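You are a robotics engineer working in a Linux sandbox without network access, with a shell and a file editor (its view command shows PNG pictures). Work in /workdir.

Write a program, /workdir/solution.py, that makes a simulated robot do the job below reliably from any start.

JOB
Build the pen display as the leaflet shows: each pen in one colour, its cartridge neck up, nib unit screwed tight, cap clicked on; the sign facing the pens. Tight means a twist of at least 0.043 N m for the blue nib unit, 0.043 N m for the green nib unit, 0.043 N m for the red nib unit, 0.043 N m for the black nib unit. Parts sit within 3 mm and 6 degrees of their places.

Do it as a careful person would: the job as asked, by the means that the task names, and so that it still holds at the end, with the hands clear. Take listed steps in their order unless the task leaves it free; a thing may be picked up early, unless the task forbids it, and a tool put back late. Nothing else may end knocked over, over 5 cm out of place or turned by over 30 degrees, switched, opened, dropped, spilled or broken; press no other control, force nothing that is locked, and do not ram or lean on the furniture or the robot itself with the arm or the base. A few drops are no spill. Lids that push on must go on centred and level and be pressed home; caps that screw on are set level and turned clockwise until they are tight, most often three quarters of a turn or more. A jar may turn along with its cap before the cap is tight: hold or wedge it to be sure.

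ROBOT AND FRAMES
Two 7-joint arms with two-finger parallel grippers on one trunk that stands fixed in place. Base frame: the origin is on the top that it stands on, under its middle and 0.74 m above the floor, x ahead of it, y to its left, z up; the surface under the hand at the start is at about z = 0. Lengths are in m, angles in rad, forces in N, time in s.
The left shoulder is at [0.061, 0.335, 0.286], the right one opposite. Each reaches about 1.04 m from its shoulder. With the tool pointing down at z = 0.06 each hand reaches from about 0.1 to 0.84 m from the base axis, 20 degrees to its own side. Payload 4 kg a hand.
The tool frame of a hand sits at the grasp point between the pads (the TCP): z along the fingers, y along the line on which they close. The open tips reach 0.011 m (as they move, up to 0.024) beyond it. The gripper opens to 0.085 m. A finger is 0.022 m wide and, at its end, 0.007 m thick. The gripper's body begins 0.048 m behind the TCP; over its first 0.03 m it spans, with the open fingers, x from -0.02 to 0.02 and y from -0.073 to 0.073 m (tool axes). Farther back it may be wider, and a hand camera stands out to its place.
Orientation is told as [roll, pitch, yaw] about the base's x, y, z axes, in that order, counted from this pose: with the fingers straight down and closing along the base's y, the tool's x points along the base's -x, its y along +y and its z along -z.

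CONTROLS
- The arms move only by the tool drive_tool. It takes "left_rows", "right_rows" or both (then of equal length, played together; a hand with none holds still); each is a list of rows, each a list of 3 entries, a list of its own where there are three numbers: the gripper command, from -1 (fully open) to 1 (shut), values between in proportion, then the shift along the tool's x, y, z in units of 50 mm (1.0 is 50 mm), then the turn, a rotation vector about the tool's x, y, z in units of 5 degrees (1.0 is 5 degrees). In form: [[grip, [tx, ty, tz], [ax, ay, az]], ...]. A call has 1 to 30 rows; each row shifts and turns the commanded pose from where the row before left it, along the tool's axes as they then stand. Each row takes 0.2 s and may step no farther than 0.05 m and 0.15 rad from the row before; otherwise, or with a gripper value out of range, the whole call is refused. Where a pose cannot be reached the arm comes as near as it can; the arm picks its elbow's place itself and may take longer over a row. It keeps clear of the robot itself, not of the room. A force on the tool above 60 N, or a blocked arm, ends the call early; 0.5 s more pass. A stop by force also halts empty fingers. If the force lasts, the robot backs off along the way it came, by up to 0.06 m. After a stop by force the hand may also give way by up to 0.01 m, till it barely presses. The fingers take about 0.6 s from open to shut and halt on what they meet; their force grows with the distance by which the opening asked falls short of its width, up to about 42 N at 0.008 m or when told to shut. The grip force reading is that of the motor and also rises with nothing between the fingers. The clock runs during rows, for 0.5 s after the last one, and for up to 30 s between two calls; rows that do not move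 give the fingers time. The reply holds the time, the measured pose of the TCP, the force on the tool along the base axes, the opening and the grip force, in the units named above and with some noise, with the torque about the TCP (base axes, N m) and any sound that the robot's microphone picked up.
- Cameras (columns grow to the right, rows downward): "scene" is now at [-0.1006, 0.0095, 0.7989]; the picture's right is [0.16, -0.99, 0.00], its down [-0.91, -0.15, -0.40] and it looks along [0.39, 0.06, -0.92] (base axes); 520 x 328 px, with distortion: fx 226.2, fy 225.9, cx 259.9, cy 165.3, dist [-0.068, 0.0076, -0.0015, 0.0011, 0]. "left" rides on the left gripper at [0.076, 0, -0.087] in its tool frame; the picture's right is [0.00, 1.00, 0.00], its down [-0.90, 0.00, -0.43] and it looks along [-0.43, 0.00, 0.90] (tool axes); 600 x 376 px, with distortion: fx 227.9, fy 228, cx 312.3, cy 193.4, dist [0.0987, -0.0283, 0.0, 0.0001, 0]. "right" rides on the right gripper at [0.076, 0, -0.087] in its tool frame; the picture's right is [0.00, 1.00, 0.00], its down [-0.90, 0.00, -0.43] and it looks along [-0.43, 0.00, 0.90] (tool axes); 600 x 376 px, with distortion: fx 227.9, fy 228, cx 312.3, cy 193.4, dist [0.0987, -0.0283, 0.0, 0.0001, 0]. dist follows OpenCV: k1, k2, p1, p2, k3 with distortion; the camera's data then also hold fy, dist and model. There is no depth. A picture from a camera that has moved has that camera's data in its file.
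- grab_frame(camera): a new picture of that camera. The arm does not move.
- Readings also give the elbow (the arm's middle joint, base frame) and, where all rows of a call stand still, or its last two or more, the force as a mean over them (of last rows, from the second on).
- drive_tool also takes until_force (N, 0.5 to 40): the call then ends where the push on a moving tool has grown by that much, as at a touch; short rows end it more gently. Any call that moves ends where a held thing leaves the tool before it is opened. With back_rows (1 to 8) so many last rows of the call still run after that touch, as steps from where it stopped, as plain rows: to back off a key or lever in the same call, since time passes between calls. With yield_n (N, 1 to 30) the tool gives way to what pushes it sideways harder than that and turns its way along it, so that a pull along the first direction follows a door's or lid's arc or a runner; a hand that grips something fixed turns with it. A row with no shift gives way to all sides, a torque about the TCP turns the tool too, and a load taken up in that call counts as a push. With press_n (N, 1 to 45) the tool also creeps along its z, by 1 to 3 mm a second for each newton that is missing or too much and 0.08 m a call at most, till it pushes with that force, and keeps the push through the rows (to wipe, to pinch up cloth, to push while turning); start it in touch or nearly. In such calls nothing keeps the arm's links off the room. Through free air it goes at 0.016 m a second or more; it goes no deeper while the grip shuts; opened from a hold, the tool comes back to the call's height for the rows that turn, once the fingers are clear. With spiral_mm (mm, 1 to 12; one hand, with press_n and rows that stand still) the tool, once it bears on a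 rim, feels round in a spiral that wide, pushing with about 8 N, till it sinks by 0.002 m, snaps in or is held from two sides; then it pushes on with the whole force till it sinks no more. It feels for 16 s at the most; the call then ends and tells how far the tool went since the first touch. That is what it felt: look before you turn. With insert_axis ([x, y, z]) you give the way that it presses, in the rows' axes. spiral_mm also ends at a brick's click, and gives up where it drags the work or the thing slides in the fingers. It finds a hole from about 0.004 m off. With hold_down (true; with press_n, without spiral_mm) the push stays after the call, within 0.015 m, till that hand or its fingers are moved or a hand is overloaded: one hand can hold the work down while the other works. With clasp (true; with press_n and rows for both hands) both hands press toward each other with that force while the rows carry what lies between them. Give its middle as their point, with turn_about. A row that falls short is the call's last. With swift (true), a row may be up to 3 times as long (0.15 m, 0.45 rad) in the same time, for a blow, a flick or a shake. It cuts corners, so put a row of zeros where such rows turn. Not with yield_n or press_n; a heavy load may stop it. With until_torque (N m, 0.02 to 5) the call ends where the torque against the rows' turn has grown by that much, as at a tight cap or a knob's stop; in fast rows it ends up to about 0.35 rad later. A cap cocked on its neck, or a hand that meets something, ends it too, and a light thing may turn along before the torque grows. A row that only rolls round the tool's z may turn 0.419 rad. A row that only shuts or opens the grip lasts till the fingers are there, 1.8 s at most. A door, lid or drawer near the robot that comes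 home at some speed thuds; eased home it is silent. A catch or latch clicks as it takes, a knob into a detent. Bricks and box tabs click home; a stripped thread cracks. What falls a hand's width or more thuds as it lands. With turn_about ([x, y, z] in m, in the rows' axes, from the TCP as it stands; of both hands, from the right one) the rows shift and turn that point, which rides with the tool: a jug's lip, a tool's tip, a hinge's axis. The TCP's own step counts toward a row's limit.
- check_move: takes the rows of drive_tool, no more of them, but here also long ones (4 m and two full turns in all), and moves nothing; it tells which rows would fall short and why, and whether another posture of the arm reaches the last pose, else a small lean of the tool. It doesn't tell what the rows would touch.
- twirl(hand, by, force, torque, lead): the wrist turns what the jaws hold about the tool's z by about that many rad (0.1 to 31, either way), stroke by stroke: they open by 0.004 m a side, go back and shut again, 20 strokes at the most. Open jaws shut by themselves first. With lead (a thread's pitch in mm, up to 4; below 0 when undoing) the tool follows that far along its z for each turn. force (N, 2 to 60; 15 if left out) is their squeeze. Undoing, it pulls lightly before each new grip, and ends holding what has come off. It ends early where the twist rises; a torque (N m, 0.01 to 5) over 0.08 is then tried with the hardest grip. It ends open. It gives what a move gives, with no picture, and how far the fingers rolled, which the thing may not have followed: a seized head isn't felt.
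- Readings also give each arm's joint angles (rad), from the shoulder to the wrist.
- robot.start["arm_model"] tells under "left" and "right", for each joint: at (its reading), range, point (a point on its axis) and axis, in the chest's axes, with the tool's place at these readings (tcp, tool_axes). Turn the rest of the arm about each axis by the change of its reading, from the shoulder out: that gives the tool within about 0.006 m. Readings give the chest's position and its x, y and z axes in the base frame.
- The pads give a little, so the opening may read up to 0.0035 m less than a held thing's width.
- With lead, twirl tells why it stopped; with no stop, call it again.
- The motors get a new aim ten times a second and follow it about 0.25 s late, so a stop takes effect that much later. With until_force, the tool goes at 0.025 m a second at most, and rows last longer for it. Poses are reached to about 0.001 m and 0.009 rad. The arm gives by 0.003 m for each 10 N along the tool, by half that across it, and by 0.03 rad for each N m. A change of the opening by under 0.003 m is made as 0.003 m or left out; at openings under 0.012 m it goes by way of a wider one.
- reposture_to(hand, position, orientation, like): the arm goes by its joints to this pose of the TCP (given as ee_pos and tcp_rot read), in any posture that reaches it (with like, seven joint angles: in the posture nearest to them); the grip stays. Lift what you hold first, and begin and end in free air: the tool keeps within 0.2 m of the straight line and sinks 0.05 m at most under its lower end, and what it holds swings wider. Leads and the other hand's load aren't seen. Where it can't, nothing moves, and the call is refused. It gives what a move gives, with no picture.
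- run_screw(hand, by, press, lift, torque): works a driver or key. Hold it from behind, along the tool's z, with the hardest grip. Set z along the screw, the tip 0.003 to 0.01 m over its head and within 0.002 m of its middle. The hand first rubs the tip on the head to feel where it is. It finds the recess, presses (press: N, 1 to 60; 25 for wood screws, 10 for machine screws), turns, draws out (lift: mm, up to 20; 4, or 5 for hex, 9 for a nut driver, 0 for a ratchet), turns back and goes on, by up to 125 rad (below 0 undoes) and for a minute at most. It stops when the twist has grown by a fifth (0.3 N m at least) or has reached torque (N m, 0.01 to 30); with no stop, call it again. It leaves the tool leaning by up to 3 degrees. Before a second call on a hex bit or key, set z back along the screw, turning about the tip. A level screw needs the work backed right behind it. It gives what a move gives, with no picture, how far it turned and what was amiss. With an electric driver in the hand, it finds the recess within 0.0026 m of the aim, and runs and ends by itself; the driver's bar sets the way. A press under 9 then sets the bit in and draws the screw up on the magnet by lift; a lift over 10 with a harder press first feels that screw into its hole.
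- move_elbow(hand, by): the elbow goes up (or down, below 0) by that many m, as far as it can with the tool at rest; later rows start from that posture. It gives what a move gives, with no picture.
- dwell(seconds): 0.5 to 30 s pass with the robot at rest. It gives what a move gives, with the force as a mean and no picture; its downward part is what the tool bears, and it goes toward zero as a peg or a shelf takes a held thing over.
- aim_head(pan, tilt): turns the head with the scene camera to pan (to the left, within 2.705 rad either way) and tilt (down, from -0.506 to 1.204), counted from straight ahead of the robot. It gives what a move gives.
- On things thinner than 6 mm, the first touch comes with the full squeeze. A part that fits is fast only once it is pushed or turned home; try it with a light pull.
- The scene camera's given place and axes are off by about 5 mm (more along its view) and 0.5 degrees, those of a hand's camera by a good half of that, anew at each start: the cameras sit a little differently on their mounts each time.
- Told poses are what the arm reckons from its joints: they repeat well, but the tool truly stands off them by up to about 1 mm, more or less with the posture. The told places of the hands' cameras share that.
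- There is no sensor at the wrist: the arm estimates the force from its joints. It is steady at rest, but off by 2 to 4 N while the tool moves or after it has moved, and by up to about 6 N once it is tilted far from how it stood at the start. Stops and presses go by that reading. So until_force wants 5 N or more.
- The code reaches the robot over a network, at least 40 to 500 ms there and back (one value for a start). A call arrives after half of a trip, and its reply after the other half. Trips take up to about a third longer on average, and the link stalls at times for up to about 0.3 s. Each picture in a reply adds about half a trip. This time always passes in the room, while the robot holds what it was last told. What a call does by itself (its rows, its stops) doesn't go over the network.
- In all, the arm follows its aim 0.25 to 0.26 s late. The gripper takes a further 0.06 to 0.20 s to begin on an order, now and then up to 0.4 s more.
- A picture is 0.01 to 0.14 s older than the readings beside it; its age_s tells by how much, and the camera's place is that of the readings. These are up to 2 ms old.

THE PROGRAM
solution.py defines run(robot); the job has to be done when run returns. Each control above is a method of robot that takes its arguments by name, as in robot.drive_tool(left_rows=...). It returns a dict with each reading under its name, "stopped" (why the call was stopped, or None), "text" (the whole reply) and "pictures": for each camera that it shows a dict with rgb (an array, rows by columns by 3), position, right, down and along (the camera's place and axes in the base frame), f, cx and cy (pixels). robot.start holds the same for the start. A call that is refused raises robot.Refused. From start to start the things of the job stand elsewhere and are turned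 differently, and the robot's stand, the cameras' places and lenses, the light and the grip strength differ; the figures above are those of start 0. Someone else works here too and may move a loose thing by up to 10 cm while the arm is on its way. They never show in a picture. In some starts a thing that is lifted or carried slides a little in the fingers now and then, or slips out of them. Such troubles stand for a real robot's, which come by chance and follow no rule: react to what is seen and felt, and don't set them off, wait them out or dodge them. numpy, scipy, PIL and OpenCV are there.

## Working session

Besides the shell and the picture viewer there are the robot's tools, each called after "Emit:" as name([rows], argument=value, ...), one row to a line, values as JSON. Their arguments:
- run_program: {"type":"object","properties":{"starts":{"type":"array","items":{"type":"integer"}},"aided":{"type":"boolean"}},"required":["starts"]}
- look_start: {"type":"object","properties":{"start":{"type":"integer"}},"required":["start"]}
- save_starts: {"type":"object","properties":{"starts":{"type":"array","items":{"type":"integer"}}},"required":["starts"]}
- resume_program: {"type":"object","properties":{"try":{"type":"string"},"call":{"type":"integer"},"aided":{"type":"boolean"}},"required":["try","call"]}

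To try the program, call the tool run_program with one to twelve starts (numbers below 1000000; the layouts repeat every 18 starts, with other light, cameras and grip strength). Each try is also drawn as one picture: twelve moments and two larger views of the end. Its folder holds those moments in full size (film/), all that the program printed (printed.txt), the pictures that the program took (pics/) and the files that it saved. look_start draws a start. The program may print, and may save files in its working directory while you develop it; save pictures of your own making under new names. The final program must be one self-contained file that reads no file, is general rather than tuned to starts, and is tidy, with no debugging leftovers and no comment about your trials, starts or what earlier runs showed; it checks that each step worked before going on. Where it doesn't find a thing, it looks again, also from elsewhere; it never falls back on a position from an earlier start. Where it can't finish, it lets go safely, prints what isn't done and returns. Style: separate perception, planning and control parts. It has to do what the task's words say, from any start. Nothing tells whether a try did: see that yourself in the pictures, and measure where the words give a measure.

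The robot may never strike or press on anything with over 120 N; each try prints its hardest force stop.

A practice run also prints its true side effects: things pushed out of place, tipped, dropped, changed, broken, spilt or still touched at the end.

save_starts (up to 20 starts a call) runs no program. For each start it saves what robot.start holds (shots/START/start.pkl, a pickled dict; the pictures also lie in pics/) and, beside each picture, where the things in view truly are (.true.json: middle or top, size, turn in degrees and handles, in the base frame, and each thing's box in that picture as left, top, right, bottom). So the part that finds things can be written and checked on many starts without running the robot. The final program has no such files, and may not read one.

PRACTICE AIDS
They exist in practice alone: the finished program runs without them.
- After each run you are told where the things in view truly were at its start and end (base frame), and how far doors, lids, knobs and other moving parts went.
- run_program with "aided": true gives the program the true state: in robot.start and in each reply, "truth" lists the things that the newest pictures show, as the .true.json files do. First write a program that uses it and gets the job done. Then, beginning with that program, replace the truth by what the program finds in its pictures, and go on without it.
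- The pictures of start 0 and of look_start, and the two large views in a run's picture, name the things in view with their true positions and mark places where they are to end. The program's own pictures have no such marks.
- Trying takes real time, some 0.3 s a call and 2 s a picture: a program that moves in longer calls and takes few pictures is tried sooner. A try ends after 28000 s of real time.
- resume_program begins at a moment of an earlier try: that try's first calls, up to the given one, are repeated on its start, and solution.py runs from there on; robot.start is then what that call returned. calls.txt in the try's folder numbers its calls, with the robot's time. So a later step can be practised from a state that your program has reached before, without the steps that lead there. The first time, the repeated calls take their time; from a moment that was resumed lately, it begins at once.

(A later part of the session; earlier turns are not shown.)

```bash
cd /workdir/dev/src; cat 28_scene* 40_kin* 42_routes*
```

```text
FACING_ROBOT = np.arange(-130, -49, 2) * DEG
LEAST_MATCH = {STAND: 0.36, LEAFLET: 0.45, RACK: 0.45, BOARD: 0.4, TRAY: 0.12}
ANY_HEIGHT, IN_HOLE, LEANING_IN_SEAT = slack(8, 4, 0.3, 3), slack(0.6, 0.2, 0.4, 1), slack(2, 1, 3, 1)


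class Scene:
    """What is known of the things on the table. A part that the stand carries is in its place in the display."""

    def __init__(self):
        self.stand, self.leaflet, self.rack, self.board, self.tray = self.furniture = [
            Thing('stand', STAND), Thing('leaflet', LEAFLET), Thing('rack', RACK), Thing('peg board', BOARD),
            Thing('tray', TRAY)]
        self.parts = [Thing(f'{colour} {kind.name}', kind.shape(colour), kind=kind, colour=colour)
                      for kind in LEAFLET_STEPS for colour in kind.colours]
        self.things = self.furniture + self.parts + [Thing('mast', MAST, np.eye(4))]
        self.delivered = set()

    def known(self, *besides):
        return [thing for thing in self.things if thing.place is not None and thing not in besides]

    def loose(self):
        """The parts that are known to lie or stand about."""
        return [part for part in self.parts if part.place is not None and part.carrier is None]

    def part(self, kind, colour):
        return next(part for part in self.parts if part.kind is kind and part.colour == colour)

    def seat(self, part):
        """Where a part belongs. A pen is built up on its barrel, as that stands in its hole."""
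        if part.kind in (CARTRIDGE, NIB, CAP):
            return self.part(BARREL, part.colour).pose @ shift(Z * (part.kind.seat - STAND_FLOOR))
        if part.kind is SIGN:
            return self.stand.pose @ shift(SIGN_SLOT + STAND_FLOOR * Z) @ turn(-90 * DEG * Z)
        return self.stand.pose @ shift({**PEN_HOLES, **INK_WELLS}[part.colour] + STAND_FLOOR * Z)

    def find_furniture(self, things, views):
        """Looks for pieces of furniture anywhere in the views, or near where they were; True if all are found."""
        options, others = {}, [other for other in self.known(*things) if other in self.furniture]
        for thing in things:
            yaws = np.arange(0, 360, 3) * DEG if thing is self.stand else FACING_ROBOT
            options[thing] = [(pose, score - LEAST_MATCH[thing.shape], None)
                              for pose, score in match_marks(views, thing.shape, yaws, 12)
                              if (thing.place is None or distance(pose, thing.pose) < 0.16)
                              and not any(overlap(thing, pose, other, other.pose) for other in others)]
        found = share_out(options, 0)
        for thing, (pose, *_) in found.items():
            note('furniture', thing.name, _[0], origin(pose) / MM, yaw_of(pose) / DEG)  # DEV
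            thing.put(fit(views, thing.shape, pose, ON_TABLE, self.known(thing))[0])
        return len(found) == len(things)

    def follow(self, thing, views):
        """Corrects the pose of a piece of furniture by new views; False if they don't show it."""
        others, sigmas = self.known(thing), ANY_HEIGHT if thing is self.stand else ON_TABLE
        level = shift(origin(thing.pose) * [1, 1, 0]) @ turn(Z * yaw_of(thing.pose))
        pose, agreeing = fit(views, thing.shape, level, sigmas, others, (5, 3, 2, 1.5, 1.5))
        if agreeing < 0.5 and self.find_furniture([thing], views):
            pose, agreeing = fit(views, thing.shape, thing.pose, sigmas, others)
        note('follow', thing.name, agreeing, (origin(pose) - origin(level)) / MM)  # DEV
        if agreeing >= 0.5:
            thing.put(pose)
        return agreeing >= 0.5

    def follow_barrel(self, colour, view):
        """Corrects how a barrel stands in its hole."""
        barrel = self.part(BARREL, colour)
        pose, agreeing = fit([view], barrel.shape, self.seat(barrel), IN_HOLE, self.known(barrel), (2.5, 1.5, 1.5))
        note('barrel', agreeing, (transform(pose, 0.086 * Z) - transform(self.seat(barrel), 0.086 * Z)) / MM)  # DEV
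        barrel.put(pose if agreeing > 0.5 else self.seat(barrel), self.stand)

    def calibrate(self, mount, views):
        """Calibrates a camera on the stand; False, with nothing changed, unless the views then agree on its pose."""
        before, pose, others = mount.correction, self.stand.pose, self.known(self.stand)
        for reaches in ((10, 8, 6, 4, 2.5, 1.5, 1.5), (4, 2.5, 1.5, 1.5), (2, 1.5)):
            showing = [view for view in views if view.sees(transform(pose, STAND.edges[0])).mean() > 0.55]
            fits = {view: fit([view], STAND, pose, slack(8, 6, 0.4, 3), others, reaches) for view in showing}
            stands = {view: stand for view, (stand, agreeing) in fits.items() if agreeing > 0.55}
            if len(stands) < 3:
                break
            pose = calibrate(mount, list(stands), list(stands.values()))
        spread = max((distance(stand, pose) for stand in stands.values()), default=0)
        note('calibrate', len(stands), len(showing), spread / MM, origin(mount.correction) / MM)  # DEV
        if len(stands) < 3 or spread > 2 * MM:
            mount.correction = before
            return False
        mount.calibrated = True
        self.stand.put(pose)
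        return True

    def usual_places(self, part):
        """The poses in which such a part is kept, or was last put, each with what carries it there."""
        on_rack = {SIGN: [shift(RACK_SLOT + RACK_FLOOR * Z) @ turn(side * 90 * DEG * Z) for side in (-1, 1)],
                   BARREL: [shift(hole + RACK_FLOOR * Z) for hole in ROWS[0]],
                   CARTRIDGE: [shift(hole + RACK_FLOOR * Z) for hole in ROWS[1]]}
        places = [(self.rack.pose @ place, self.rack) for place in on_rack.get(part.kind, ())]
        if part.kind is CAP:
            places += [(self.board.pose @ shift(peg + BOARD_TOP * Z), None) for row in ROWS for peg in row]
        if part in self.delivered:
            places.append((self.seat(part), self.stand))
        return places

    def find(self, parts, views, anywhere=True):
        """Looks for parts where they are kept and, if asked, all over the table. Black comes last: shadows mimic it."""
        for part in parts:
            part.put(None)
        for colour in (*INKS, *SIGN.colours, *PENS):
            options, others = {part: [] for part in parts if part.colour == colour}, self.known()
            for part, matches in options.items():
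                for pose, carrier in self.usual_places(part):
                    near = views_of_spot(views, transform(pose, part.kind.length * Z), others)
                    if len(near) > 1 and not any(overlap(part, pose, other, other.pose) for other in others
                                                 if other.kind and other.carrier is not self.stand):
                        matches.append((*weighed(near, part, pose, STANDING, others, (3, 2, 1.5)), carrier))
            found = share_out(options, FAINT)
            for spot in self.spots(views, colour) if anywhere and options and SIGN.colours != (colour,) else ():
                if len(found) == len(options) and min(match[1] for match in found.values()) > CLEAR:
                    break
                near = views_of_spot(views, spot, others)
                for part, matches in options.items() if len(near) > 1 else ():
                    matches.append((*match_part(near, part, spot, others), None))
                found = share_out(options, FAINT)
            for part, (pose, score, carrier) in found.items():
                note('found', part.name, score, part_error(part, pose))  # DEV
                part.put(pose, carrier)

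    def spots(self, views, colour):
        if colour != 'black':
            return colour_spots(views, colour, self.known(), 8)
        black, gold = (colour_spots(views, name, self.known(), 16) for name in ('black', 'gold'))
        return np.vstack([black[:6], gold[:6], black[6:]])

    def confirm(self, part, views):
        """Corrects the pose of a part by near views; forgets it and gives False if the last one doesn't show it.

        A racked part counts as there while its rack is: seen from above, glints hide its colour.
        """
        others = self.known(part)
        if part.carrier:
            pose = fit(views, part.shape, part.pose, STANDING, others)[0]
            there = fit(views, RACK, self.rack.pose, ON_TABLE, self.known(self.rack), (1.5,))[1] > 0.7
            note('confirm', part.name, there, part_error(part, pose))  # DEV
        else:
            pose, score = match_part(views, part, part.centre, others)
            moved = np.linalg.norm(transform(pose, part.shape.centre) - part.centre) > 6 * MM
            there = score > (DISTINCT if moved else FAINT) and evidence(views[-1:], part.shape, pose, others, 0.3) > 0.15
            note('confirm', part.name, score, there, part_error(part, pose))  # DEV
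        part.put(pose if there else None, part.carrier if there else None)
        return there

    def review(self, centre, views, besides, radius=0.09):
        """Brings up to date what lies around a place that the views show."""
        for thing in (self.stand, self.rack, self.board):
            if thing.place is not None and thing.clearance(centre[None])[0] < radius / 2:
                self.follow(thing, views)
        moved = []
        for part in self.loose():
            others = self.known(part)
            if part is not besides and np.linalg.norm(part.centre - centre) < radius and all(
                    view.sees(part.centre[None], others)[0] for view in views):
                if weighed(views, part, part.pose, LYING, others)[1] < 0.2:
                    moved.append(part)
        self.find(moved, views)

    def shows_seated(self, part, views):
        """Whether the views show a part at its seat, where it may lean a little."""
        others = self.known(part)
        pose = fit(views, part.shape, self.seat(part), LEANING_IN_SEAT, others, (6, 4, 2.5, 1.5, 1.5))[0]
        score = evidence(views, part.shape, pose, others, 0.25)
        note('seated', part.name, score, origin(inverse(self.seat(part)) @ pose) / MM, angle_between(axis(pose), Z) / DEG)  # DEV
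        return score > FAINT


IN_FINGERS = np.array([3 * MM, 0.5 * MM, 3 * MM, 0.4 * DEG, 8 * DEG, 0.5 * DEG])
ACROSS_FINGERS = np.array([0.5 * MM, 2 * MM, 1 * MM, 4 * DEG, 0.5 * DEG, 0.5 * DEG])
PADS = 15 * MM * Z
SLIPS = sorted(((abs(x) / 200 + abs(z) / 300 + abs(pitch) / 400, np.array([x * MM, 0, z * MM, 0, pitch * DEG, 0]))
                for x in (0, 5, -5) for z in (0, 5, -5, 10, -10) for pitch in (0, 6, -6, 12, -12, 20, -20, 30, -30)),
               key=lambda slip: slip[0])


def centred(place, kind):
    """A place in the fingers as their grip makes it: midway between the pads and, unless clearly askew, along them."""
    along = axis(place) if abs(axis(place)[1]) > 1.5 * DEG and not kind.flats else axis(place) * [1, 0, 1]
    length = (PADS - origin(place)) @ axis(place)
    pads = (origin(place) + length * axis(place)) * [1, 0, 1]
    return pose_along(pads - length * unit(along), along, place[:3, 0])


def fit_held(view, tool, part, sigmas, slips=SLIPS):
    """A part's place in the fingers and its score, from a view and the tool's pose. Slips are tried at their cost."""
    best = (part.place, -1.0)
    for cost, slip in slips:
        if best[1] > 0.65 - cost:
            break
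        place = fit([view], part.shape, nudged(part.place, PADS, slip), sigmas, (), (6, 4, 2.5, 1.5, 1.5), [tool])[0]
        score = evidence([view], part.shape, tool @ place, least_seen=0.15) - cost
        best = max(best, (place, score), key=lambda match: match[1])
    return best


def confirm_held(part, view):
    """Corrects a part's sideways place in the fingers by the hand's own camera; False if it seems to have slid."""
    tool = part.carrier.pose
    place = fit([view], part.shape, part.place, IN_FINGERS * [1, 2, 0.2, 3, 1, 1], (), (5, 3, 2, 1.5), [tool])[0]
    seen, expected = (view.project(transform(pose, part.shape.pieces[0].bottom)) for pose in (tool @ place, part.pose))
    across_end = seen[seen[:, 1].argmin()] + [[0, 1.5], [0, -1.5]]
    end = max(-np.diff(sample(view.likeness(material), across_end))[0] for material in part.shape.materials[:2])
    note('own view', softened(end), (seen - expected).mean(0), place_change(part.place, place))  # DEV
    if np.abs((seen - expected).mean(0)).max() > 3 or part.colour in PENS and softened(end) < 0.2:
        return False
    part.place = shift((origin(place) - origin(part.place)) * Y) @ part.place
    return True


# ======================================================================================================
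# Planning
# ======================================================================================================

class Arm:
    """The kinematics of one arm."""

    def __init__(self, model, chest):
        self.rest = np.array(model['at'])
        self.low, self.high = np.array(model['range']).T
        self.points = np.array(model['point']) + chest
        self.axes = unit(model['axis'])
        self.skews = np.array([skew(direction) for direction in self.axes])
        tool_x, _, tool_z = model['tool_axes']
        self.tool = pose_along(np.array(model['tcp']) + chest, tool_z, tool_x)
        self.shoulder = self.points[1]
        self.upper, self.fore = np.linalg.norm(self.points[[3, 5]] - self.points[[1, 3]], axis=1)
        self.hand = np.linalg.norm(origin(self.tool) - self.points[5])
        self.nearest = np.sqrt(self.upper ** 2 + self.fore ** 2 + 2 * self.upper * self.fore * np.cos(self.high[3]))

    def forward(self, joints):
        """The tool's pose, and a point and the direction of each joint's axis."""
        angles = (joints - self.rest)[:, None, None]
        turns = np.eye(3) + np.sin(angles) * self.skews + (1 - np.cos(angles)) * self.skews @ self.skews
        steps = np.tile(np.eye(4), (7, 1, 1))
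        steps[:, :3, :3] = turns
        steps[:, :3, 3] = self.points - np.einsum('nij,nj->ni', turns, self.points)
        frames = np.array(list(itertools.accumulate(steps, np.matmul)))
        points = np.einsum('nij,nj->ni', frames[:, :3, :3], self.points) + frames[:, :3, 3]
        return frames[-1] @ self.tool, points, np.einsum('nij,nj->ni', frames[:, :3, :3], self.axes)

    def track(self, joints, goal):
        """The joints after a small move to the goal, made with the least joint motion; None if it falls short."""
        free = np.ones(7)
        for _ in range(8):
            tool, points, axes = self.forward(joints)
            error = np.r_[origin(goal) - origin(tool), np.cross(tool[:3, :3].T, goal[:3, :3].T).sum(0) / 2]
            if np.abs(error).max() < 0.5 * MM:
                return joints
            jacobian = np.vstack([np.cross(axes, origin(tool) - points).T, axes.T]) * free
            wanted = joints + jacobian.T @ np.linalg.solve(jacobian @ jacobian.T + 1e-6 * np.eye(6), error)
            joints = np.clip(wanted, self.low + 0.02, self.high - 0.02)
            free = free * (joints == wanted)
        return None

    def follow(self, joints, poses):
        """The joints at each pose of a path; None if the arm can't follow it."""
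        postures = []
        for pose in poses:
            ahead = self.track(joints, pose)
            if ahead is None or np.abs(ahead - joints).max() > 0.6:
                return None
            postures.append(joints := ahead)
        return postures

    def highest_elbow(self, wrist):
        reach = np.linalg.norm(wrist - self.shoulder)
        toward = (wrist - self.shoulder) / reach
        along = np.clip((self.upper ** 2 - self.fore ** 2 + reach ** 2) / (2 * reach), -self.upper, self.upper)
        return self.shoulder + along * toward + np.sqrt(self.upper ** 2 - along ** 2) * unit(Z - toward[2] * toward)

    def lean(self, joints):
        """The angle by which the elbow stands off its highest place."""
        _, points, _ = self.forward(joints)
        toward = points[5] - self.shoulder
        return angle_between(np.cross(toward, points[3] - self.shoulder), np.cross(toward, Z))

    def camera_room(self, tool, elbow):
        """How far the hand's camera stays beyond a safe distance from the arm's own base and upper arm."""
        corners = transform(tool, CAMERA_CORNERS)
        return min(distance_from_segment(corners, self.shoulder, end) for end in (elbow, self.shoulder - Z)) - 0.08

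    def ease(self, tool):
        """How far a pose lies within the arm's reach with its elbow up, in metres; negative outside."""
        wrist = origin(tool) - self.hand * axis(tool)
        reach, elbow = np.linalg.norm(wrist - self.shoulder), self.highest_elbow(wrist)
        over_base = min(np.hypot(*(wrist - self.shoulder * [1, side, 1])[:2]) for side in (1, -1))
        return min(reach - self.nearest - 0.015, self.upper + self.fore - 0.015 - reach, over_base - 0.14,
                   (self.high[5] - 0.12 - angle_between(wrist - elbow, axis(tool))) * 0.2, self.camera_room(tool, elbow))


def interpolate(start, goal, step=0.045, turn_step=0.14, winding=0):
    """Poses along a straight line; the tool's z swings the short way, and a winding adds a full roll about it."""
    tilt = swing(axis(start), axis(goal))
    roll = yaw_of(inverse(turn(tilt) @ start) @ goal) + 2 * np.pi * winding
    count = int(max(1, np.ceil(distance(start, goal) / step), np.ceil(np.hypot(np.linalg.norm(tilt), roll) / turn_step)))
    poses = []
    for part in np.arange(1, count + 1) / count:
        pose = turn(tilt * part) @ start @ turn(Z * roll * part)
        pose[:3, 3] = origin(start) + part * (origin(goal) - origin(start))
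        poses.append(pose)
    return poses


def looking(eye, target, top):
    """The tool's pose that aims its camera from the eye at the target, the picture's top toward a direction."""
    along = np.asarray(target, float) - eye
    return pose_along(eye, along, np.cross(along, top)) @ inverse(CAMERA_IN_TOOL)


MARGIN = 12 * MM
TRAVEL_FLOOR = 80 * MM


@functools.cache
def tool_points(gap_mm, fine):
    """Points all over the gripper and the wrist, in the tool's frame; if fine, they lie densely on the fingers."""
    fingers = gripper(gap_mm).hull(3 * MM) if fine else np.zeros((0, 3))
    return np.vstack([fingers[fingers[:, 2] > -10 * MM], gripper(gap_mm).hull(14 * MM), WRIST.hull(25 * MM)])


def swept(poses, points):
    return np.vstack([transform(pose, points) for pose in poses])


def clearances(points, things, reach):
    """The distance of each point from the nearest thing, but no more than the reach."""
    low, high, room = points.min(0), points.max(0), np.full(len(points), reach)
    for thing in things:
        centre = thing.centre
        if np.linalg.norm(centre - np.clip(centre, low, high)) < thing.shape.radius + reach:
            local = transform(inverse(thing.pose), points)
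            near = np.all((local > thing.shape.low - reach) & (local < thing.shape.high + reach), axis=1)
            room[near] = np.minimum(room[near], thing.shape.clearance(local[near]))
    return room


def clearance(points, things, reach):
    return clearances(points, things, reach).min()


def arm_things(hand):
    """A hand's gripper and arm as obstacles."""
    shoulder, elbow, wrist = hand.arm.forward(hand.joints)[1][[1, 3, 5]]
    return [Thing('gripper', gripper(round(hand.gap / MM)), hand.pose), Thing('wrist', WRIST, hand.pose),
            *(Thing('limb', LIMB, pose_along(a, b - a, X + Y))
              for a, b in ((shoulder, shoulder - Z), (shoulder, elbow), (elbow, wrist)))]


def ways(start, goal, home):
    """Paths between two poses, the shortest first: straight, over the top, or by the arm's home, each way round."""
    paths = []
    for winding in (0, 1, -1):
        paths.append(interpolate(start, goal, winding=winding))
        for height in (0.15, 0.2, 0.26, 0.33):
            top, over = (shift(Z * max(0, height - origin(pose)[2])) @ pose for pose in (start, goal))
            if distance(start, top) + distance(goal, over) > 0.015:
                paths.append(joined(start, top) + interpolate(top, over, winding=winding) + joined(over, goal))
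        for there in (0, 1, -1):
            paths.append(joined(start, top) + interpolate(top, home, winding=there)
                         + interpolate(home, over, winding=winding) + joined(over, goal))
    return sorted(paths, key=len)


def joined(start, goal):
    return interpolate(start, goal, 0.04) if distance(start, goal) > 1 * MM else []


def arm_is_clear(arm, postures, things):
    """Whether the forearm keeps off the things, and the camera off its own arm, in all these postures."""
    reached = [arm.forward(joints)[:2] for joints in postures[::-2]]
    forearm = np.vstack([np.linspace(points[3], points[5], 6) for _, points in reached])
    return clearance(forearm, things, 0.07) == 0.07 and min(arm.camera_room(tool, points[3])
                                                            for tool, points in reached) > -10 * MM


def plan_route(hand, goal, then, things):
    """The poses of a free way to a goal from which the arm can go on through some more poses; None without one."""
    start, things = hand.pose, things + arm_things(hand.other)
    body = tool_points(round(hand.gap / MM), False)
    if hand.held:
        body = np.vstack([body, transform(hand.held.place, hand.held.shape.hull(14 * MM))])
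    if clearance(transform(goal, body), things, MARGIN) < MARGIN:
        return None
    onward = [pose for a, b in zip([goal, *then], then) for pose in interpolate(a, b)]
    best, least = None, np.inf
    for path in ways(start, goal, hand.home):
        if len(path) > least:
            break
        dense = [pose for a, b in zip([start] + path, path) for pose in interpolate(a, b, 0.024, 0.1)]
        rising = [np.abs(pose - start)[:2].max() < 1e-6 and pose[2, 3] > start[2, 3] for pose in dense]
        dense = dense[rising.index(False) if False in rising else -1:]
        midway = [pose for pose in dense if min(np.hypot(*(pose - end)[:2, 3]) for end in (start, goal)) > 0.04]
        if midway and swept(midway, body)[:, 2].min() < TRAVEL_FLOOR:
            continue
        postures = hand.arm.follow(hand.joints, path + onward)
        if postures is None or clearance(swept(dense, body), things, MARGIN) < MARGIN * 0.8:
            continue
        strain = np.abs(postures[len(path) - 1][[0, 2, 4]]).max()
        cost = len(path) + 20 * max(hand.arm.lean(postures[-1]) - 0.3, 0) + 25 * max(strain - 1.3, 0)
        if cost < least and arm_is_clear(hand.arm, postures, things) and hand.can_follow(path + onward):
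            best, least = path, cost
    return best


def awkwardness(hand, tool):
    """A rough cost of going to a pose; infinite where the arm can't take it with its elbow up."""
    outward = origin(tool) - hand.arm.hand * axis(tool) - hand.arm.shoulder
    roll = angle_between(outward * [1, 1, 0], tool[:3, 0] * [1, 1, 0])
    if hand.arm.ease(tool) < 0 or roll > 165 * DEG:
        return np.inf
    return (0.4 * np.linalg.norm(rotation_of(inverse(hand.pose) @ tool)) + 1.5 * max(roll - 120 * DEG, 0)
            + 20 * max(0.04 - hand.arm.ease(tool), 0))


def outlooks(hand, target, things, height, seen_from=()):
    """Poses from which a hand's camera sees a place from above, from another side than before; the best first."""
    options = []
    for side, lean, more in itertools.product(np.arange(0, 360, 30) * DEG, (0.07, 0.02), (0, 0.05, 0.1)):
        eye = target + lean * heading(side) + (height + more) * Z
        tool = looking(eye, target, heading(side))
        hidden = any(thing.hides(eye, target[None] + 0.01 * Z, 0)[0] for thing in things
                     if thing.clearance(target[None])[0] > 5 * MM)
        alike = max((0.1 - np.linalg.norm((eye - other)[:2]) for other in seen_from), default=0)
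        options.append((awkwardness(hand, tool) + 20 * more + 10 * (0.07 - lean) + 3 * hidden + 50 * max(alike, 0), tool))
    return [tool for cost, tool in sorted(options, key=lambda option: option[0]) if cost < np.inf]
```

```bash
cd /workdir/dev/src; cat 44_grasps*
```

```text
STAND_OFF = 75 * MM
STATION = np.array([0.33, 0, 0.26])
AMPLE = 4 * MM


@dataclass(frozen=True, eq=False)
class Grip:
    """A way to hold a part: the tool's pose in the part's frame, and a cost for how far it is from the best way."""
    cost: float
    tool: np.ndarray
    width: float
    opening: float

    def tips(self):
        """Points around the ends of the open fingers, in the part's frame."""
        return transform(self.tool, [(x, side * (self.opening / 2 + y), fingertip(self.opening))
                                     for x in np.linspace(-11, 11, 5) * MM for y in (0, 7.5 * MM) for side in (-1, 1)])


@dataclass
class Approach:
    """A pose of a hand at a part, to which it comes along its fingers."""
    cost: float
    hand: object
    tool: np.ndarray

    @property
    def stand_off(self):
        return self.tool @ shift(-Z * STAND_OFF)


@dataclass
class Grasp(Approach):
    """A grip applied to a part where it is, with the room that the fingers have there."""
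    grip: Grip
    room: float


@dataclass
class Drag(Approach):
    """A stroke of the shut fingertips that moves a lying part, by rolling or by pushing it."""
    stroke: np.ndarray
    move: np.ndarray
    rolling: bool


def top_grip(kind, extra=0.0, yaw=0.0, pitch=0.0):
    """The tool's pose over a part's upper end, the fingers closing along a direction, and the width that they meet."""
    height = kind.top_grip + extra
    width = kind.width(height, kind.length)
    return (pose_along(Z * height, -Z, heading(yaw + np.pi / 2)) @ turn(Y * pitch) @ shift(-Z * fingertip(width)), width)


def yaws_of(kind):
    return np.linspace(0, 2 * np.pi, kind.flats or 12, endpoint=False)


def upright_in_hand(place):
    return axis(place)[2] < -np.cos(42 * DEG) and abs(axis(place)[1]) < 0.25


def takeover(kind, place, gap):
    """The other hand's pose, in the holding tool's frame, for taking a part by its upper end; None without room."""
    holder = [Thing('gripper', gripper(round(gap / MM)), np.eye(4)), Thing('wrist', WRIST, np.eye(4))]
    for extra in np.array([0, 2, 4, 6]) * MM:
        tool, width = top_grip(kind, extra, np.pi / 2)
        tool = pose_along(origin(place), axis(place), Y) @ tool
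        poses = [tool @ shift(-Z * back) for back in (0, 0.02)]
        points = np.vstack([swept(poses, tool_points(round(width / MM) + more, True)) for more in (0, 14)])
        if clearance(points, holder, 2.5 * MM) > 2.4 * MM:
            return tool
    return None


@functools.cache
def top_grips(kind):
    """The ways to take a part by its upper end. Leaning ones serve where an upright hand can't reach."""
    return [Grip(extra / 4 + abs(pitch) / 12 + (spare < 12), *top_grip(kind, extra * MM, yaw, pitch * DEG),
                 kind.width(kind.top_grip, kind.length) + spare * MM)
            for extra, yaw, pitch, spare in itertools.product((0, 4), yaws_of(kind), range(-36, 37, 12), (14, 8))]


@functools.cache
def side_grips(kind):
    """The ways to pinch a part from the side, its frame's x pointing down. The best leave its upper end free."""
    grips, best = [], min(kind.top_grip - 14 * MM, kind.length / 2)
    heights = best + np.array([0, -3, -6, -10, -16, 3, 8, 14, 20, 27]) * MM
    for height, pitch, depth, flip in itertools.product(heights, (0, 15, -15, 30, -30), (6, 3.5, 1.5), (1, -1)):
        width = kind.width(height - 11 * MM, height + 11 * MM)
        if not -3 * MM < height < kind.length - 3 * MM or (depth == 1.5) != (width < 8 * MM) or width < 6 * MM:
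            continue
        tool = (pose_along(Z * height, X, flip * Z) @ turn(Y * pitch * DEG)
                @ shift(Z * (depth * MM - fingertip(width))))
        blocking = takeover(kind, inverse(shift(Z * 2 * MM) @ tool), width) is None
        cost = abs(height - best) / (10 * MM) + abs(pitch) / 20 + (depth == 3.5) + 6 * blocking
        for roll, spare, aside in itertools.product((0, 15, -15, 30, -30), (16, 11, 7), (0, 2.5, -2.5)):
            if spare > 7 or not aside:
                grips.append(Grip(cost + abs(roll) / 15 + (16 - spare) / 6 + abs(aside) / 3,
                                  turn(Z * roll * DEG) @ tool @ shift(Y * aside * MM), width, width + spare * MM))
    return grips


def crowding(room):
    """The cost of leaving the fingers little room."""
    return 0.5 * ((AMPLE - room) / MM) ** 2


def rough_grasps(kind, pose, things, most=np.inf):
    """Grips on a part, judged by the room at the fingertips alone: least cost, own cost, grip and tool pose."""
    frames = [(pose, top_grips(kind))]
    if axis(pose)[2] < 0.8 and kind is not SIGN:
        frames.append((pose_along(origin(pose), axis(pose), -Z), side_grips(kind)))
    options = []
    for frame, grips in frames:
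        grips = [grip for grip in grips if grip.cost < most]
        tools, tips = frame @ [grip.tool for grip in grips], transform(frame, [grip.tips for grip in grips])
        rooms = clearances(tips.reshape(-1, 3), things, AMPLE).reshape(len(grips), -1).min(1)
        rooms = np.minimum(rooms, tips[..., 2].min(1) + 1.5 * MM)
        tilts = np.arccos(np.clip(-tools[:, 2, 2], -1, 1)) / DEG
        costs = [grip.cost for grip in grips] + np.maximum(tilts - 15, 0) / 15
        options += [(costs[i] + crowding(rooms[i]), costs[i], grips[i], tools[i])
                    for i in np.flatnonzero((rooms > 0) & (tilts < 50))]
    return sorted(options, key=lambda option: option[0])


def room_for(tool, grip, things):
    """How far the fingers stay from other things as they come in and close."""
    wide, shut = (tool_points(round(gap / MM), True) for gap in (grip.opening, grip.width))
    room = AMPLE
    for points, back in ((wide, 0), (shut, 0), (wide, 0.012), (wide, 0.03), (wide, 0.05)):
        points = transform(tool @ shift(-Z * back), points)
        room = clearance(points, things, min(room, points[:, 2].min() + 1.5 * MM))
        if room < 0:
            break
    return room


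def effort(hand, tool):
    """The cost of working at a pose with a hand, which should keep to its own side."""
    return awkwardness(hand, tool) + 20 * max(-hand.side * origin(tool)[1], 0)


def repeats(tool, tried):
    return sum(np.abs(tool - other)[:3, :3].max() < 0.2 and distance(tool, other) < 8 * MM for other in tried)


def seat_yaws(kind):
    return [0.0] if kind is SIGN else yaws_of(kind)


def can_seat(hand, kind, seat, place):
    return any(awkwardness(hand, seat @ turn(Z * yaw) @ inverse(place)) < np.inf for yaw in seat_yaws(kind))


def plan_grasps(hands, part, seat, things, tried=()):
    """The best few ways to pick a part up on its way to a seat, the best first."""
    kind, found = part.kind, []
    near = [thing for thing in things if np.linalg.norm(thing.centre - part.centre) < thing.shape.radius + 0.3]
    takers = [hand.other for hand in hands if can_seat(hand.other, kind, seat, inverse(top_grip(kind)[0]))]
    for least, cost, grip, tool in rough_grasps(kind, part.pose, near):
        if len(found) > 5 and least > found[5].cost:
            break
        able = [hand for hand in hands if least + effort(hand, tool) < (found[5].cost if len(found) > 5 else np.inf)
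                and hand.arm.ease(tool @ shift(-Z * STAND_OFF)) > 0]
        if not able or (room := room_for(tool, grip, near)) < 0:
            continue
        for hand in able:
            place = inverse(grip.tool)
            direct = can_seat(hand, kind, seat, place) if upright_in_hand(place) else hand.other in takers
            total = cost + crowding(room) + effort(hand, tool) + 3 * repeats(tool, tried) + 8 * (not direct)
            found.append(Grasp(total, hand, tool, grip, room))
        found.sort(key=lambda grasp: grasp.cost)
    return found[:12]


def gripped(place, kind, gap, sense=1):
    """A part's place once the fingers have closed and turned its flats to them.

    A barrel that keeps the fingers wider than its flats do sits turned between them, in one sense or the other.
    """
    place = pose_along(origin(place) * [1, 0, 1], axis(place) * [1, 0, 1], Y if place[1, 0] > 0 else -Y)
    twist = np.interp(gap / MM, [17.4, 18.2, 19, 19.3], [0, 9, 16, 30]) * DEG if kind is BARREL else 0
    return place @ turn(Z * sense * twist)


def drag_moves(part, things):
    """Level shifts along or across a lying part that lead, by one or two, to where it is easier to grasp."""
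    def slides(start, line, lengths):
        for way in (line, -line):
            for length in range(4, lengths[-1] + 1, 4):
                if clearance(body + start + length * MM * way, things, AMPLE) < leeway:
                    break
                if length in lengths:
                    yield length * MM * way

    def cost_after(*moves):
        grasps = rough_grasps(part.kind, shift(sum(moves)) @ part.pose, things, 2.5)
        return (grasps[0][0] if grasps else np.inf) + sum(2 + np.linalg.norm(move) / (30 * MM) for move in moves)

    body = transform(part.pose, part.shape.hull(4 * MM))
    body = body[body[:, 2] > body[:, 2].min() + 5 * MM]
    leeway, options = min(clearance(body, things, AMPLE), 0) - 0.7 * MM, []
    yaw = np.arctan2(axis(part.pose)[1], axis(part.pose)[0])
    lengths = ((12, 20, 32, 48, 68, 96), (8, 12, 16, 24, 36, 52))
    for quarter, askew in ((0, 0), (0, 12), (0, -12), (1, 0), (1, 20), (1, -20)):
        first, second = (heading(yaw + angle * DEG) for angle in (90 * quarter + askew, 90 - 90 * quarter))
        for move in slides(0, first, lengths[quarter]):
            cost = cost_after(move)
            further = [cost_after(move, more) for more in slides(move, second, lengths[1 - quarter])] if cost > 7 else []
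            options.append((min([cost] + further) + abs(askew) / 12, move))
    return sorted((option for option in options if option[0] < np.inf), key=lambda option: option[0])


class Face:
    """The end of the shut fingers, turned for a stroke: its frame has x ahead and z down, and leans away."""

    def __init__(self, ahead, quarter, lean, sway):
        self.cost = lean / 20 + abs(sway) / 15
        self.frame = pose_along(np.zeros(3), -Z, ahead) @ turn(-Y * lean * DEG) @ turn(X * sway * DEG)
        self.tool = self.frame @ turn(Z * quarter * 90 * DEG) @ shift(-Z * fingertip(0))
        self.half_length, half_width = np.roll([11 * MM, 7.5 * MM], quarter)
        self.lowest = -np.sign(self.frame[2, 1].round(3)) * half_width


def rolls(part, move, face):
    """Ways to roll a part sideways under the fingertips, as far as their end is long: cost, tool, stroke and move."""
    low, high, radius, *_ = max(part.kind.profile, key=lambda section: section[2] + (section[1] - section[0]) / 20)
    ahead, (forward, sideways, _) = unit(move), face.frame[:3, :3].T
    contact = transform(part.pose, Z * (low + high) / 2 * MM) + radius * MM * unit(np.cross(forward, np.cross(Z, ahead)))
    for length, aside in itertools.product(np.array([19, 13, 9, 5]) * MM, np.array([0, 5, -5]) * MM):
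        if length < 2 * face.half_length and abs(ahead @ axis(part.pose)) < 0.1:
            rolled = min(length - 1 * MM, np.linalg.norm(move))
            place = contact + (face.half_length - length) * forward + (aside - face.lowest) * sideways
            yield (abs(aside) / (8 * MM) + 3 * (np.linalg.norm(move) / rolled - 1), shift(place) @ face.tool,
                   rolled * (ahead + forward), rolled * ahead)


def lead(points, ahead, part):
    """How far some points can go in a direction before the first of them meets a part."""
    local = inverse(part.pose)
    return 100 * (part.shape.cast(transform(local, part.centre - 100 * ahead), transform(local, points))[1].min() - 1)


def pushes(part, move, face):
    """Ways to push a part from behind with the fingertips: cost, tool, stroke and move.

    A push is the better, the less the place of the contact depends on the fingers' exact height.
    """
    ahead, fingers = unit(move), tool_points(0, True)
    fingers = transform(face.tool, fingers[fingers[:, 2] > 0])
    top = transform(part.pose, part.shape.hull(2 * MM))[:, 2].max()
    for depth, aside in itertools.product((14, 11, 8, 6), (0, 3, -3, 6, -6)):
        place = part.centre - 0.08 * ahead + aside * MM * np.cross(Z, ahead)
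        place[2] = max(top - depth * MM, 3 * MM) - fingers[:, 2].min()
        soonest, latest = (lead(fingers + place + rise * MM * Z, ahead, part) for rise in (-1, 3))
        if latest < min(soonest + 12 * MM, 0.1):
            yield (abs(aside) / 4 + (14 - depth) / 4 + (latest - soonest) / (4 * MM),
                   shift(place + (soonest - 2.5 * MM) * ahead) @ face.tool, move + (latest - soonest + 3.5 * MM) * ahead, move)


def room_along(tool, stroke, sinking, things):
    """How far the shut fingers stay from other things as they come in, make a stroke and leave."""
    room, points = AMPLE, tool_points(0, True)
    for depths, group in (((sinking,), points[points[:, 2] > -25 * MM][::3]), ((sinking, -0.02, -0.05), points)):
        poses = [shift(share * stroke) @ tool @ shift(Z * depth) for depth in depths for share in np.linspace(0, 1, 5)]
        if room > 0:
            room = clearance(swept(poses, group), things, room)
    return room


def plan_drags(hands, part, things, tried):
    """The best few ways to bring a hemmed-in part into the open, the best first."""
    near = [thing for thing in things if np.linalg.norm(thing.centre - part.centre) < thing.shape.radius + 0.35]
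    options, found = [], []
    for later, wanted in drag_moves(part, near)[:12]:
        for turns in itertools.product(range(4), (0, 20, 35), (0, 12, -12, 25, -25)):
            face = Face(unit(wanted), *turns)
            options += [(later + face.cost + effort(hand, shift(part.centre) @ face.tool), hand, wanted, face)
                        for hand in hands]
    for least, hand, wanted, face in sorted(options, key=lambda option: option[0]):
        if least >= (found[5].cost if len(found) > 5 else np.inf):
            break
        ways = [(*way, method is rolls) for method in (pushes, rolls) for way in method(part, wanted, face)]
        for cost, tool, stroke, move, rolling in ways:
            cost += 3 * repeats(tool, tried)
            if least + cost < (found[5].cost if len(found) > 5 else np.inf):
                room = room_along(tool, stroke, 2 * MM * rolling, near)
                ends = [end @ shift(-Z * back) for end in (tool, shift(stroke) @ tool) for back in (0, STAND_OFF)]
                if room > 0.5 * MM and all(hand.arm.ease(end) > 0 for end in ends):
                    found.append(Drag(least + cost + crowding(room) / 2, hand, tool, stroke, move, rolling))
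                    found.sort(key=lambda drag: drag.cost)
    return found[:8]


def showing(hand):
    """The pose in which a hand holds its part out at the station for the other hand's camera."""
    return pose_along(STATION, [0, -hand.side, -1], X) @ shift(-origin(hand.held.place))


def offering(hand):
    """The pose in which a hand that holds a part from the side points it at the other hand."""
    place = hand.held.place
    lean = np.arccos(-axis(place)[2]) / 2
    inward = np.array([0, -hand.side * np.sin(lean), -np.cos(lean)])
    return pose_along(STATION, inward, np.sign(axis(place)[0]) * Z) @ shift(-origin(place))


def corner_first(seat, side, tilt, across, along, height):
    """A pose of the sign that is tilted about a lower corner and shifted from its seat; in degrees and millimetres."""
    corner = side * Y * SIGN.shape(*SIGN.colours).high[1]
    return (seat @ shift(corner + np.array([across, side * along, height]) * MM) @ turn(-side * X * tilt * DEG)
            @ shift(-corner))


def seatings(hands, kind, seat, place, opening, things):
    """The hands, and the turns about its axis, with which a part at a place in the fingers can be brought to a seat."""
    options = []
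    for hand, yaw in itertools.product(hands, seat_yaws(kind)):
        tool = seat @ turn(Z * yaw) @ inverse(place)
        room = clearance(transform(tool, tool_points(round(opening / MM), True)), things, 20 * MM)
        cost = max(awkwardness(hand, shift(Z * rise) @ tool) for rise in (0, 0.08)) + (20 - room / MM) / 8
        if room > 2 * MM and cost < np.inf:
            options.append((cost + 5 * distance(hand.pose, tool), hand, yaw))
    return [option[1:] for option in sorted(options, key=lambda option: option[0])]


def free_places(hand, things):
    """Poses of the tool that bring its part to rest on a clear bit of the table, the nearest first."""
    part = hand.held
    along = Z if upright_in_hand(part.place) else X
    level = pose_along(np.zeros(3), along, Y) @ inverse(pose_along(origin(part.place), axis(part.place), Y))
    level = level if level[2, 2] < 0 else turn(X * np.pi) @ level
    hull = transform(level @ part.place, part.shape.hull(4 * MM))
    level = shift(-np.r_[hull.mean(0)[:2], hull[:, 2].min()]) @ level
    spots = np.mgrid[0.16:0.45:0.02, -0.5:0.51:0.02, :1].reshape(3, -1).T
    room = clearances(spots + 5 * MM * Z, things, 0.075)
    ease = np.array([hand.arm.ease(pose_along(spot, -Z, X)) for spot in spots])
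    costs = np.linalg.norm(spots - origin(hand.pose), axis=1) + 20 * (0.075 - room) + 10 * np.maximum(0.04 - ease, 0)
    tools = [shift(spot) @ turn(Z * yaw) @ level for spot in spots[np.argsort(costs)[:24:3]] for yaw in yaws_of(BARREL)]
    body = np.vstack([tool_points(round(hand.gap / MM) + 12, False), transform(part.place, part.shape.hull(4 * MM))])
    return [tool for tool in tools if awkwardness(hand, tool) < 2 and clearance(transform(tool, body), things, 0.01) > 0.005]
```

```bash
cd /workdir/dev/src; cat 50_control* 52_eyes*
```

```text
# ======================================================================================================
# Control
# ======================================================================================================

TOOL_DOWN = np.diag([-1.0, 1, -1])
EMPTY_GAP = 1.2 * MM
ELBOW_UP = [0, 0.3, 0, 1.7, 0, 1.1, 0]


class Setback(Exception):
    """A step didn't work out. What is known is up to date, and the work can be taken up again from there."""


class Hand:
    """One arm with its gripper and camera: its readings and its elementary moves."""

    def __init__(self, robot, readings, name):
        self.robot, self.readings, self.name = robot, readings, name
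        self.side = 1 if name == 'left' else -1
        self.arm = Arm(readings['arm_model'][name], np.array(readings['chest position']))
        self.home = pose_along([0.33, self.side * 0.3, 0.36], -Z, X)
        self.parking = pose_along([0.27, self.side * 0.56, 0.36], -Z, heading(self.side * 30 * DEG))
        self.mount, self.command, self.held, self.other, self.heard = Mount(), -1.0, None, None, ''

    @property
    def pose(self):
        pose = shift(self.readings[self.name + '_ee_pos'])
        pose[:3, :3] = Rotation.from_euler('xyz', self.readings[self.name + '_tcp_rot']).as_matrix() @ TOOL_DOWN
        return pose

    @property
    def joints(self):
        return np.array(self.readings[self.name + '_joint angles'])

    @property
    def gap(self):
        return float(np.clip(self.readings[self.name + '_finger_gap'], 0, OPEN_GAP))

    def call(self, control, **arguments):
        """Calls the robot, and notices if a part has left either hand meanwhile."""
        reply = getattr(self.robot, control)(**arguments)
        self.readings.update(reply)
        self.heard += str(reply.get('heard', ''))
        note_reply(self, control, reply)  # DEV
        for hand in (self, self.other):
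            if hand.held and hand.gap < EMPTY_GAP:
                part, hand.held = hand.held, None
                part.put(None)
                raise Setback(f'the {part.name} slipped out of the fingers')
        return reply

    def drive(self, rows, **options):
        return self.call('drive_tool', **{self.name + '_rows': rows}, **options)

    def rows(self, poses):
        steps = [inverse(a) @ b for a, b in zip(poses, poses[1:])]
        return [[self.command, (origin(step) / 0.05).tolist(), (rotation_of(step) / (5 * DEG)).tolist()] for step in steps]

    def can_follow(self, poses):
        """Asks the robot whether the arm would reach all of these poses in turn."""
        poses = [self.pose] + poses[::-int(np.ceil(len(poses) / 30))][::-1]
        try:
            text = self.robot.check_move(**{self.name + '_rows': self.rows(poses)})['text']
        except self.robot.Refused:
            return False
        if 'fall short' in text: note('  ! check', text[:170])  # DEV
        return 'fall short' not in text

    def move(self, poses, **options):
        """Drives through the poses; gives the reason if the move was stopped on the way."""
        rows = self.rows([self.pose] + poses)
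        for first in range(0, len(rows), 30):
            if stopped := self.drive(rows[first:first + 30], **options)['stopped']:
                return stopped
        return None

    def line(self, goal, step=0.03, **options):
        return self.move(interpolate(self.pose, goal, step), **options)

    def off(self, goal):
        """How far the tool stands off a pose, a degree counting as a millimetre."""
        return max(distance(self.pose, goal), np.linalg.norm(rotation_of(inverse(goal) @ self.pose)) / DEG * MM)

    def above(self, pose):
        return origin(self.pose)[2] - origin(pose)[2]

    def settle(self, goal, way=-Z):
        """Comes up to a pose nearby in ever shorter moves the same way, which keeps the joints' friction the same."""
        for back in (22 * MM, 11 * MM, 4 * MM, 0):
            if self.line(shift(-way * back) @ goal, 0.02, **({'until_force': 15} if back < 10 * MM else {})):
                self.line(shift(-way * 40 * MM) @ self.pose)
                raise Setback(f'the {self.name} hand met something')
            note('   settle', (origin(self.pose) - origin(goal) + way * back) / MM, rotation_of(self.pose @ inverse(goal)) / DEG)  # DEV
        if self.off(goal) > 3 * MM:
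            self.line(shift(-way * 40 * MM) @ self.pose)
            raise Setback(f'the {self.name} hand fell short')

    def feel(self, goal, force=6):
        """Goes slowly toward a pose; True if it touched something on the way."""
        return bool(self.line(goal, 2.5 * MM, until_force=force))

    def rise(self, height):
        self.line(shift(Z * height) @ self.pose, 0.02)

    def withdraw(self, length=STAND_OFF):
        self.line(self.pose @ shift(-Z * length), 0.02)

    def wait(self, rows, **options):
        return self.drive([[self.command, [0, 0, 0], [0, 0, 0]]] * rows, **options)

    def open(self, gap):
        """Lets go of whatever the hand holds and sets its opening; at zero it grips."""
        self.held, command = None, float(np.clip(1 - 2 * gap / OPEN_GAP, -1, 1))
        if command != self.command:
            self.command = command
            self.wait(1)

    def view(self):
        self.call('dwell', seconds=0.5)
        picture = self.robot.grab_frame(camera=self.name)['pictures'][self.name]
        return View(picture, self.mount, [(hand.pose, hand.gap) for hand in (self, self.other)])

    def travel(self, goal, things, then=()):
        """Goes to a pose on a way that is free of the things; False if there is none."""
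        route = plan_route(self, goal, list(then), things)
        if route is None:
            return False
        if self.move(route) or self.off(goal) > 10 * MM:
            self.go_home()
            raise Setback(f'the {self.name} arm did not get where it was sent')
        if self.arm.lean(self.joints) > 0.5:
            self.call('move_elbow', hand=self.name, by=0.3)
        return True

    def go_home(self):
        """Brings the arm back to its usual posture by its joints, high over the table."""
        self.rise(max(0.3 - origin(self.pose)[2], 0.02))
        orientation = Rotation.from_matrix(self.home[:3, :3] @ TOOL_DOWN).as_euler('xyz')
        try:
            self.call('reposture_to', hand=self.name, position=origin(self.home).tolist(),
                      orientation=orientation.tolist(), like=ELBOW_UP)
        except self.robot.Refused:
            self.line(pose_along(origin(self.home), -Z, self.pose[:3, 0] + 0.1 * X))


UNSEEN = Thing('whatever stands on the table', Shape([box((0, 800), (-800, 800), (0, 115), 'grey')]), np.eye(4))
OVERVIEW = {'left': ((0.34, 0.4), (0.34, 0.2), (0.34, 0.2), (0.3, 0), (0.3, 0)),
            'right': ((0.3, -0.45), (0.3, -0.25), (0.46, -0.45), (0.34, -0.25), (0.3, -0.05), (0.3, -0.05))}
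AHEAD = {'left': (0.25, 0.05), 'right': (-0.15, -0.45)}
SWEEP = ((0.3, -0.2), (0.3, -0.45), (0.3, 0.05), (0.3, 0.3), (0.45, -0.1), (0.15, -0.1), (0.35, 0.5))


class Lookout:
    """Moves the hands about the table and looks through their cameras, to keep the scene up to date."""

    def __init__(self, robot):
        readings = dict(robot.start)
        self.hands = self.left, self.right = [Hand(robot, readings, name) for name in ('left', 'right')]
        self.left.other, self.right.other = self.right, self.left
        self.scene = Scene()

    def reach(self, hand, goal, then=()):
        unseen = [UNSEEN] if self.scene.part(SIGN, 'teal').last_seen is None else []
        return hand.travel(goal, self.scene.known(hand.held) + unseen, then)

    def park(self, hand):
        """Takes a hand out of the other's way."""
        if distance(hand.pose, hand.parking) > 0.03 and not self.reach(hand, hand.parking):
            hand.withdraw(0.05)
            if not self.reach(hand, hand.parking):
                hand.go_home()
                self.reach(hand, hand.parking)
        if not hand.held:
            hand.open(OPEN_GAP)

    def look(self, hand, targets, height, seen_from=()):
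        """Views of places from a height above them, each from another side; those out of reach are left out."""
        self.park(hand.other)
        views, sides = [], list(seen_from)
        for target in targets:
            target = np.r_[target, 0][:3]
            options = outlooks(hand, target, self.scene.known(hand.held), height, [target + side for side in sides[-3:]])
            if any(self.reach(hand, tool) for tool in options[:16]):
                views.append(hand.view())
                sides.append(views[-1].eye - target)
        return views

    def nearest_hand(self, place):
        """The empty hand that can best look at a place."""
        return min(self.hands, key=lambda hand: bool(hand.held) - hand.side * place[1] + 0.2 * distance(hand.pose, shift(
            np.r_[place[:2], 0.2])))

    def survey(self):
        """Finds the furniture, calibrates both cameras on the stand and finds the parts."""
        scene, views = self.scene, []
        for hand in self.hands:
            hand.line(shift([0.38, origin(hand.pose)[1], 0.36]) @ shift(-origin(hand.pose)) @ hand.pose, 0.045)
        for hand in self.hands:
            views += self.look(hand, OVERVIEW[hand.name], 0.34)
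            views += [hand.view() for y in AHEAD[hand.name] if self.reach(hand, looking([0.4, y, 0.42], [0.48, y, 0], X))]
        if not scene.find_furniture([scene.stand, scene.leaflet], views):
            raise Setback('the stand and the leaflet were not both seen')
        for hand in (self.right, self.left):
            for _ in range(3):
                close = self.look(hand, [scene.stand.centre] * 4, 0.23)
                scene.find_furniture([scene.stand], close[-2:])
                if scene.calibrate(hand.mount, close):
                    break
            views += close
        if not scene.find_furniture([scene.rack, scene.board], views):
            raise Setback('the rack and the peg board were not both seen')
        scene.find_furniture([scene.leaflet, scene.tray], views)
        views += self.look(self.left, [scene.rack.centre] * 3, 0.23)
        scene.follow(scene.rack, views[-3:])
        scene.find([part for part in scene.parts if part.kind in (BARREL, CARTRIDGE, SIGN)], views, anywhere=False)
        around = [(0.11, 0.07), (0.11, -0.07), (0, -0.09), (-0.11, -0.07), (-0.11, 0.07), (0, 0.09)]
        close = self.look(self.right, transform(scene.board.pose, np.c_[around, np.zeros(6)]), 0.21)
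        for thing in (scene.stand, scene.board, scene.tray):
            if thing.place is not None:
                scene.follow(thing, close)
        scene.find([part for part in scene.parts if part.place is None], views + close)

    def recover_stand(self):
        """Looks for the stand after it wasn't seen where it had been."""
        stand = self.scene.stand
        self.scene.follow(stand, self.look(self.nearest_hand(stand.centre), [stand.centre] * 2, 0.3))

    def look_around(self, place):
        """Looks at a bit of the table from several sides, for the parts that are missing or have moved."""
        hand = self.nearest_hand(place)
        if not hand.held:
            hand.open(OPEN_GAP)
        views = self.look(hand, np.add(place[:2], [(0, 0), (0, 0.04), (0, -0.04), (0, 0)]), 0.23)
        self.scene.review(np.r_[place[:2], 0], views, None, 0.15)
        self.scene.find([part for part in self.scene.parts if part.place is None], views)

    def search(self, part):
        """Looks for a part where it was last seen, then all over the table; False if it isn't found."""
        places = [] if part.last_seen is None else [part.last_seen[:2]]
        for place in places + sorted(SWEEP, key=lambda place: np.linalg.norm(place - places[0]) if places else 0):
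            if part.place is None:
                self.look_around(place)
        return part.place is not None

    def look_across(self, hand):
        """Measures with the other camera, looking across the fingers, how a part sits in a hand; gives the view."""
        part, viewer = hand.held, hand.other
        self.park(viewer)
        if not self.reach(hand, showing(hand)):
            raise Setback(f'the {part.name} could not be held out')
        target = transform(part.pose, Z * min(part.kind.top_grip, part.kind.length * 0.8) / 2)
        eyes = [target + unit([0, -hand.side, 1]) * (part.shape.high[1] + away) for away in (0.16, 0.18, 0.21)]
        if not any(self.reach(viewer, looking(eye, target, top)) for eye in eyes for top in (X, X + Z)):
            raise Setback(f'the {part.name} could not be looked at')
        view = viewer.view()
        place, score = fit_held(view, hand.pose, part, IN_FINGERS)
        note('inspect', part.name, score, place_change(part.place, place), part_error(part, hand.pose @ place))  # DEV
        if score < FAINT:
            raise Setback(f'the {part.name} was not made out in the fingers')
        part.place = centred(place, part.kind)
        return view

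    def inspect(self, hand):
        """Measures how a part sits upright in a hand, looking across the fingers and then along them.

        In the second view the fingers centre the part, so it shows by how much the two arms disagree.
        """
        part, first, tool = hand.held, self.look_across(hand), hand.pose
        if not self.reach(hand, tool @ turn(-Z * np.sign(tool[2, 1]) * 90 * DEG)):
            return
        seen, score = fit_held(hand.other.view(), hand.pose, part, ACROSS_FINGERS, SLIPS[:1])
        place = centred(seen, part.kind)
        note('inspect2', score, place_change(place, seen), place_change(part.place, place))  # DEV
        if score > FAINT and distance(seen, place) < 3 * MM:
            part.place, disagreement = place, shift(origin(hand.pose @ seen) - origin(hand.pose @ place))
            part.place = centred(fit_held(first, disagreement @ tool, part, IN_FINGERS, SLIPS[:1])[0], part.kind)
```

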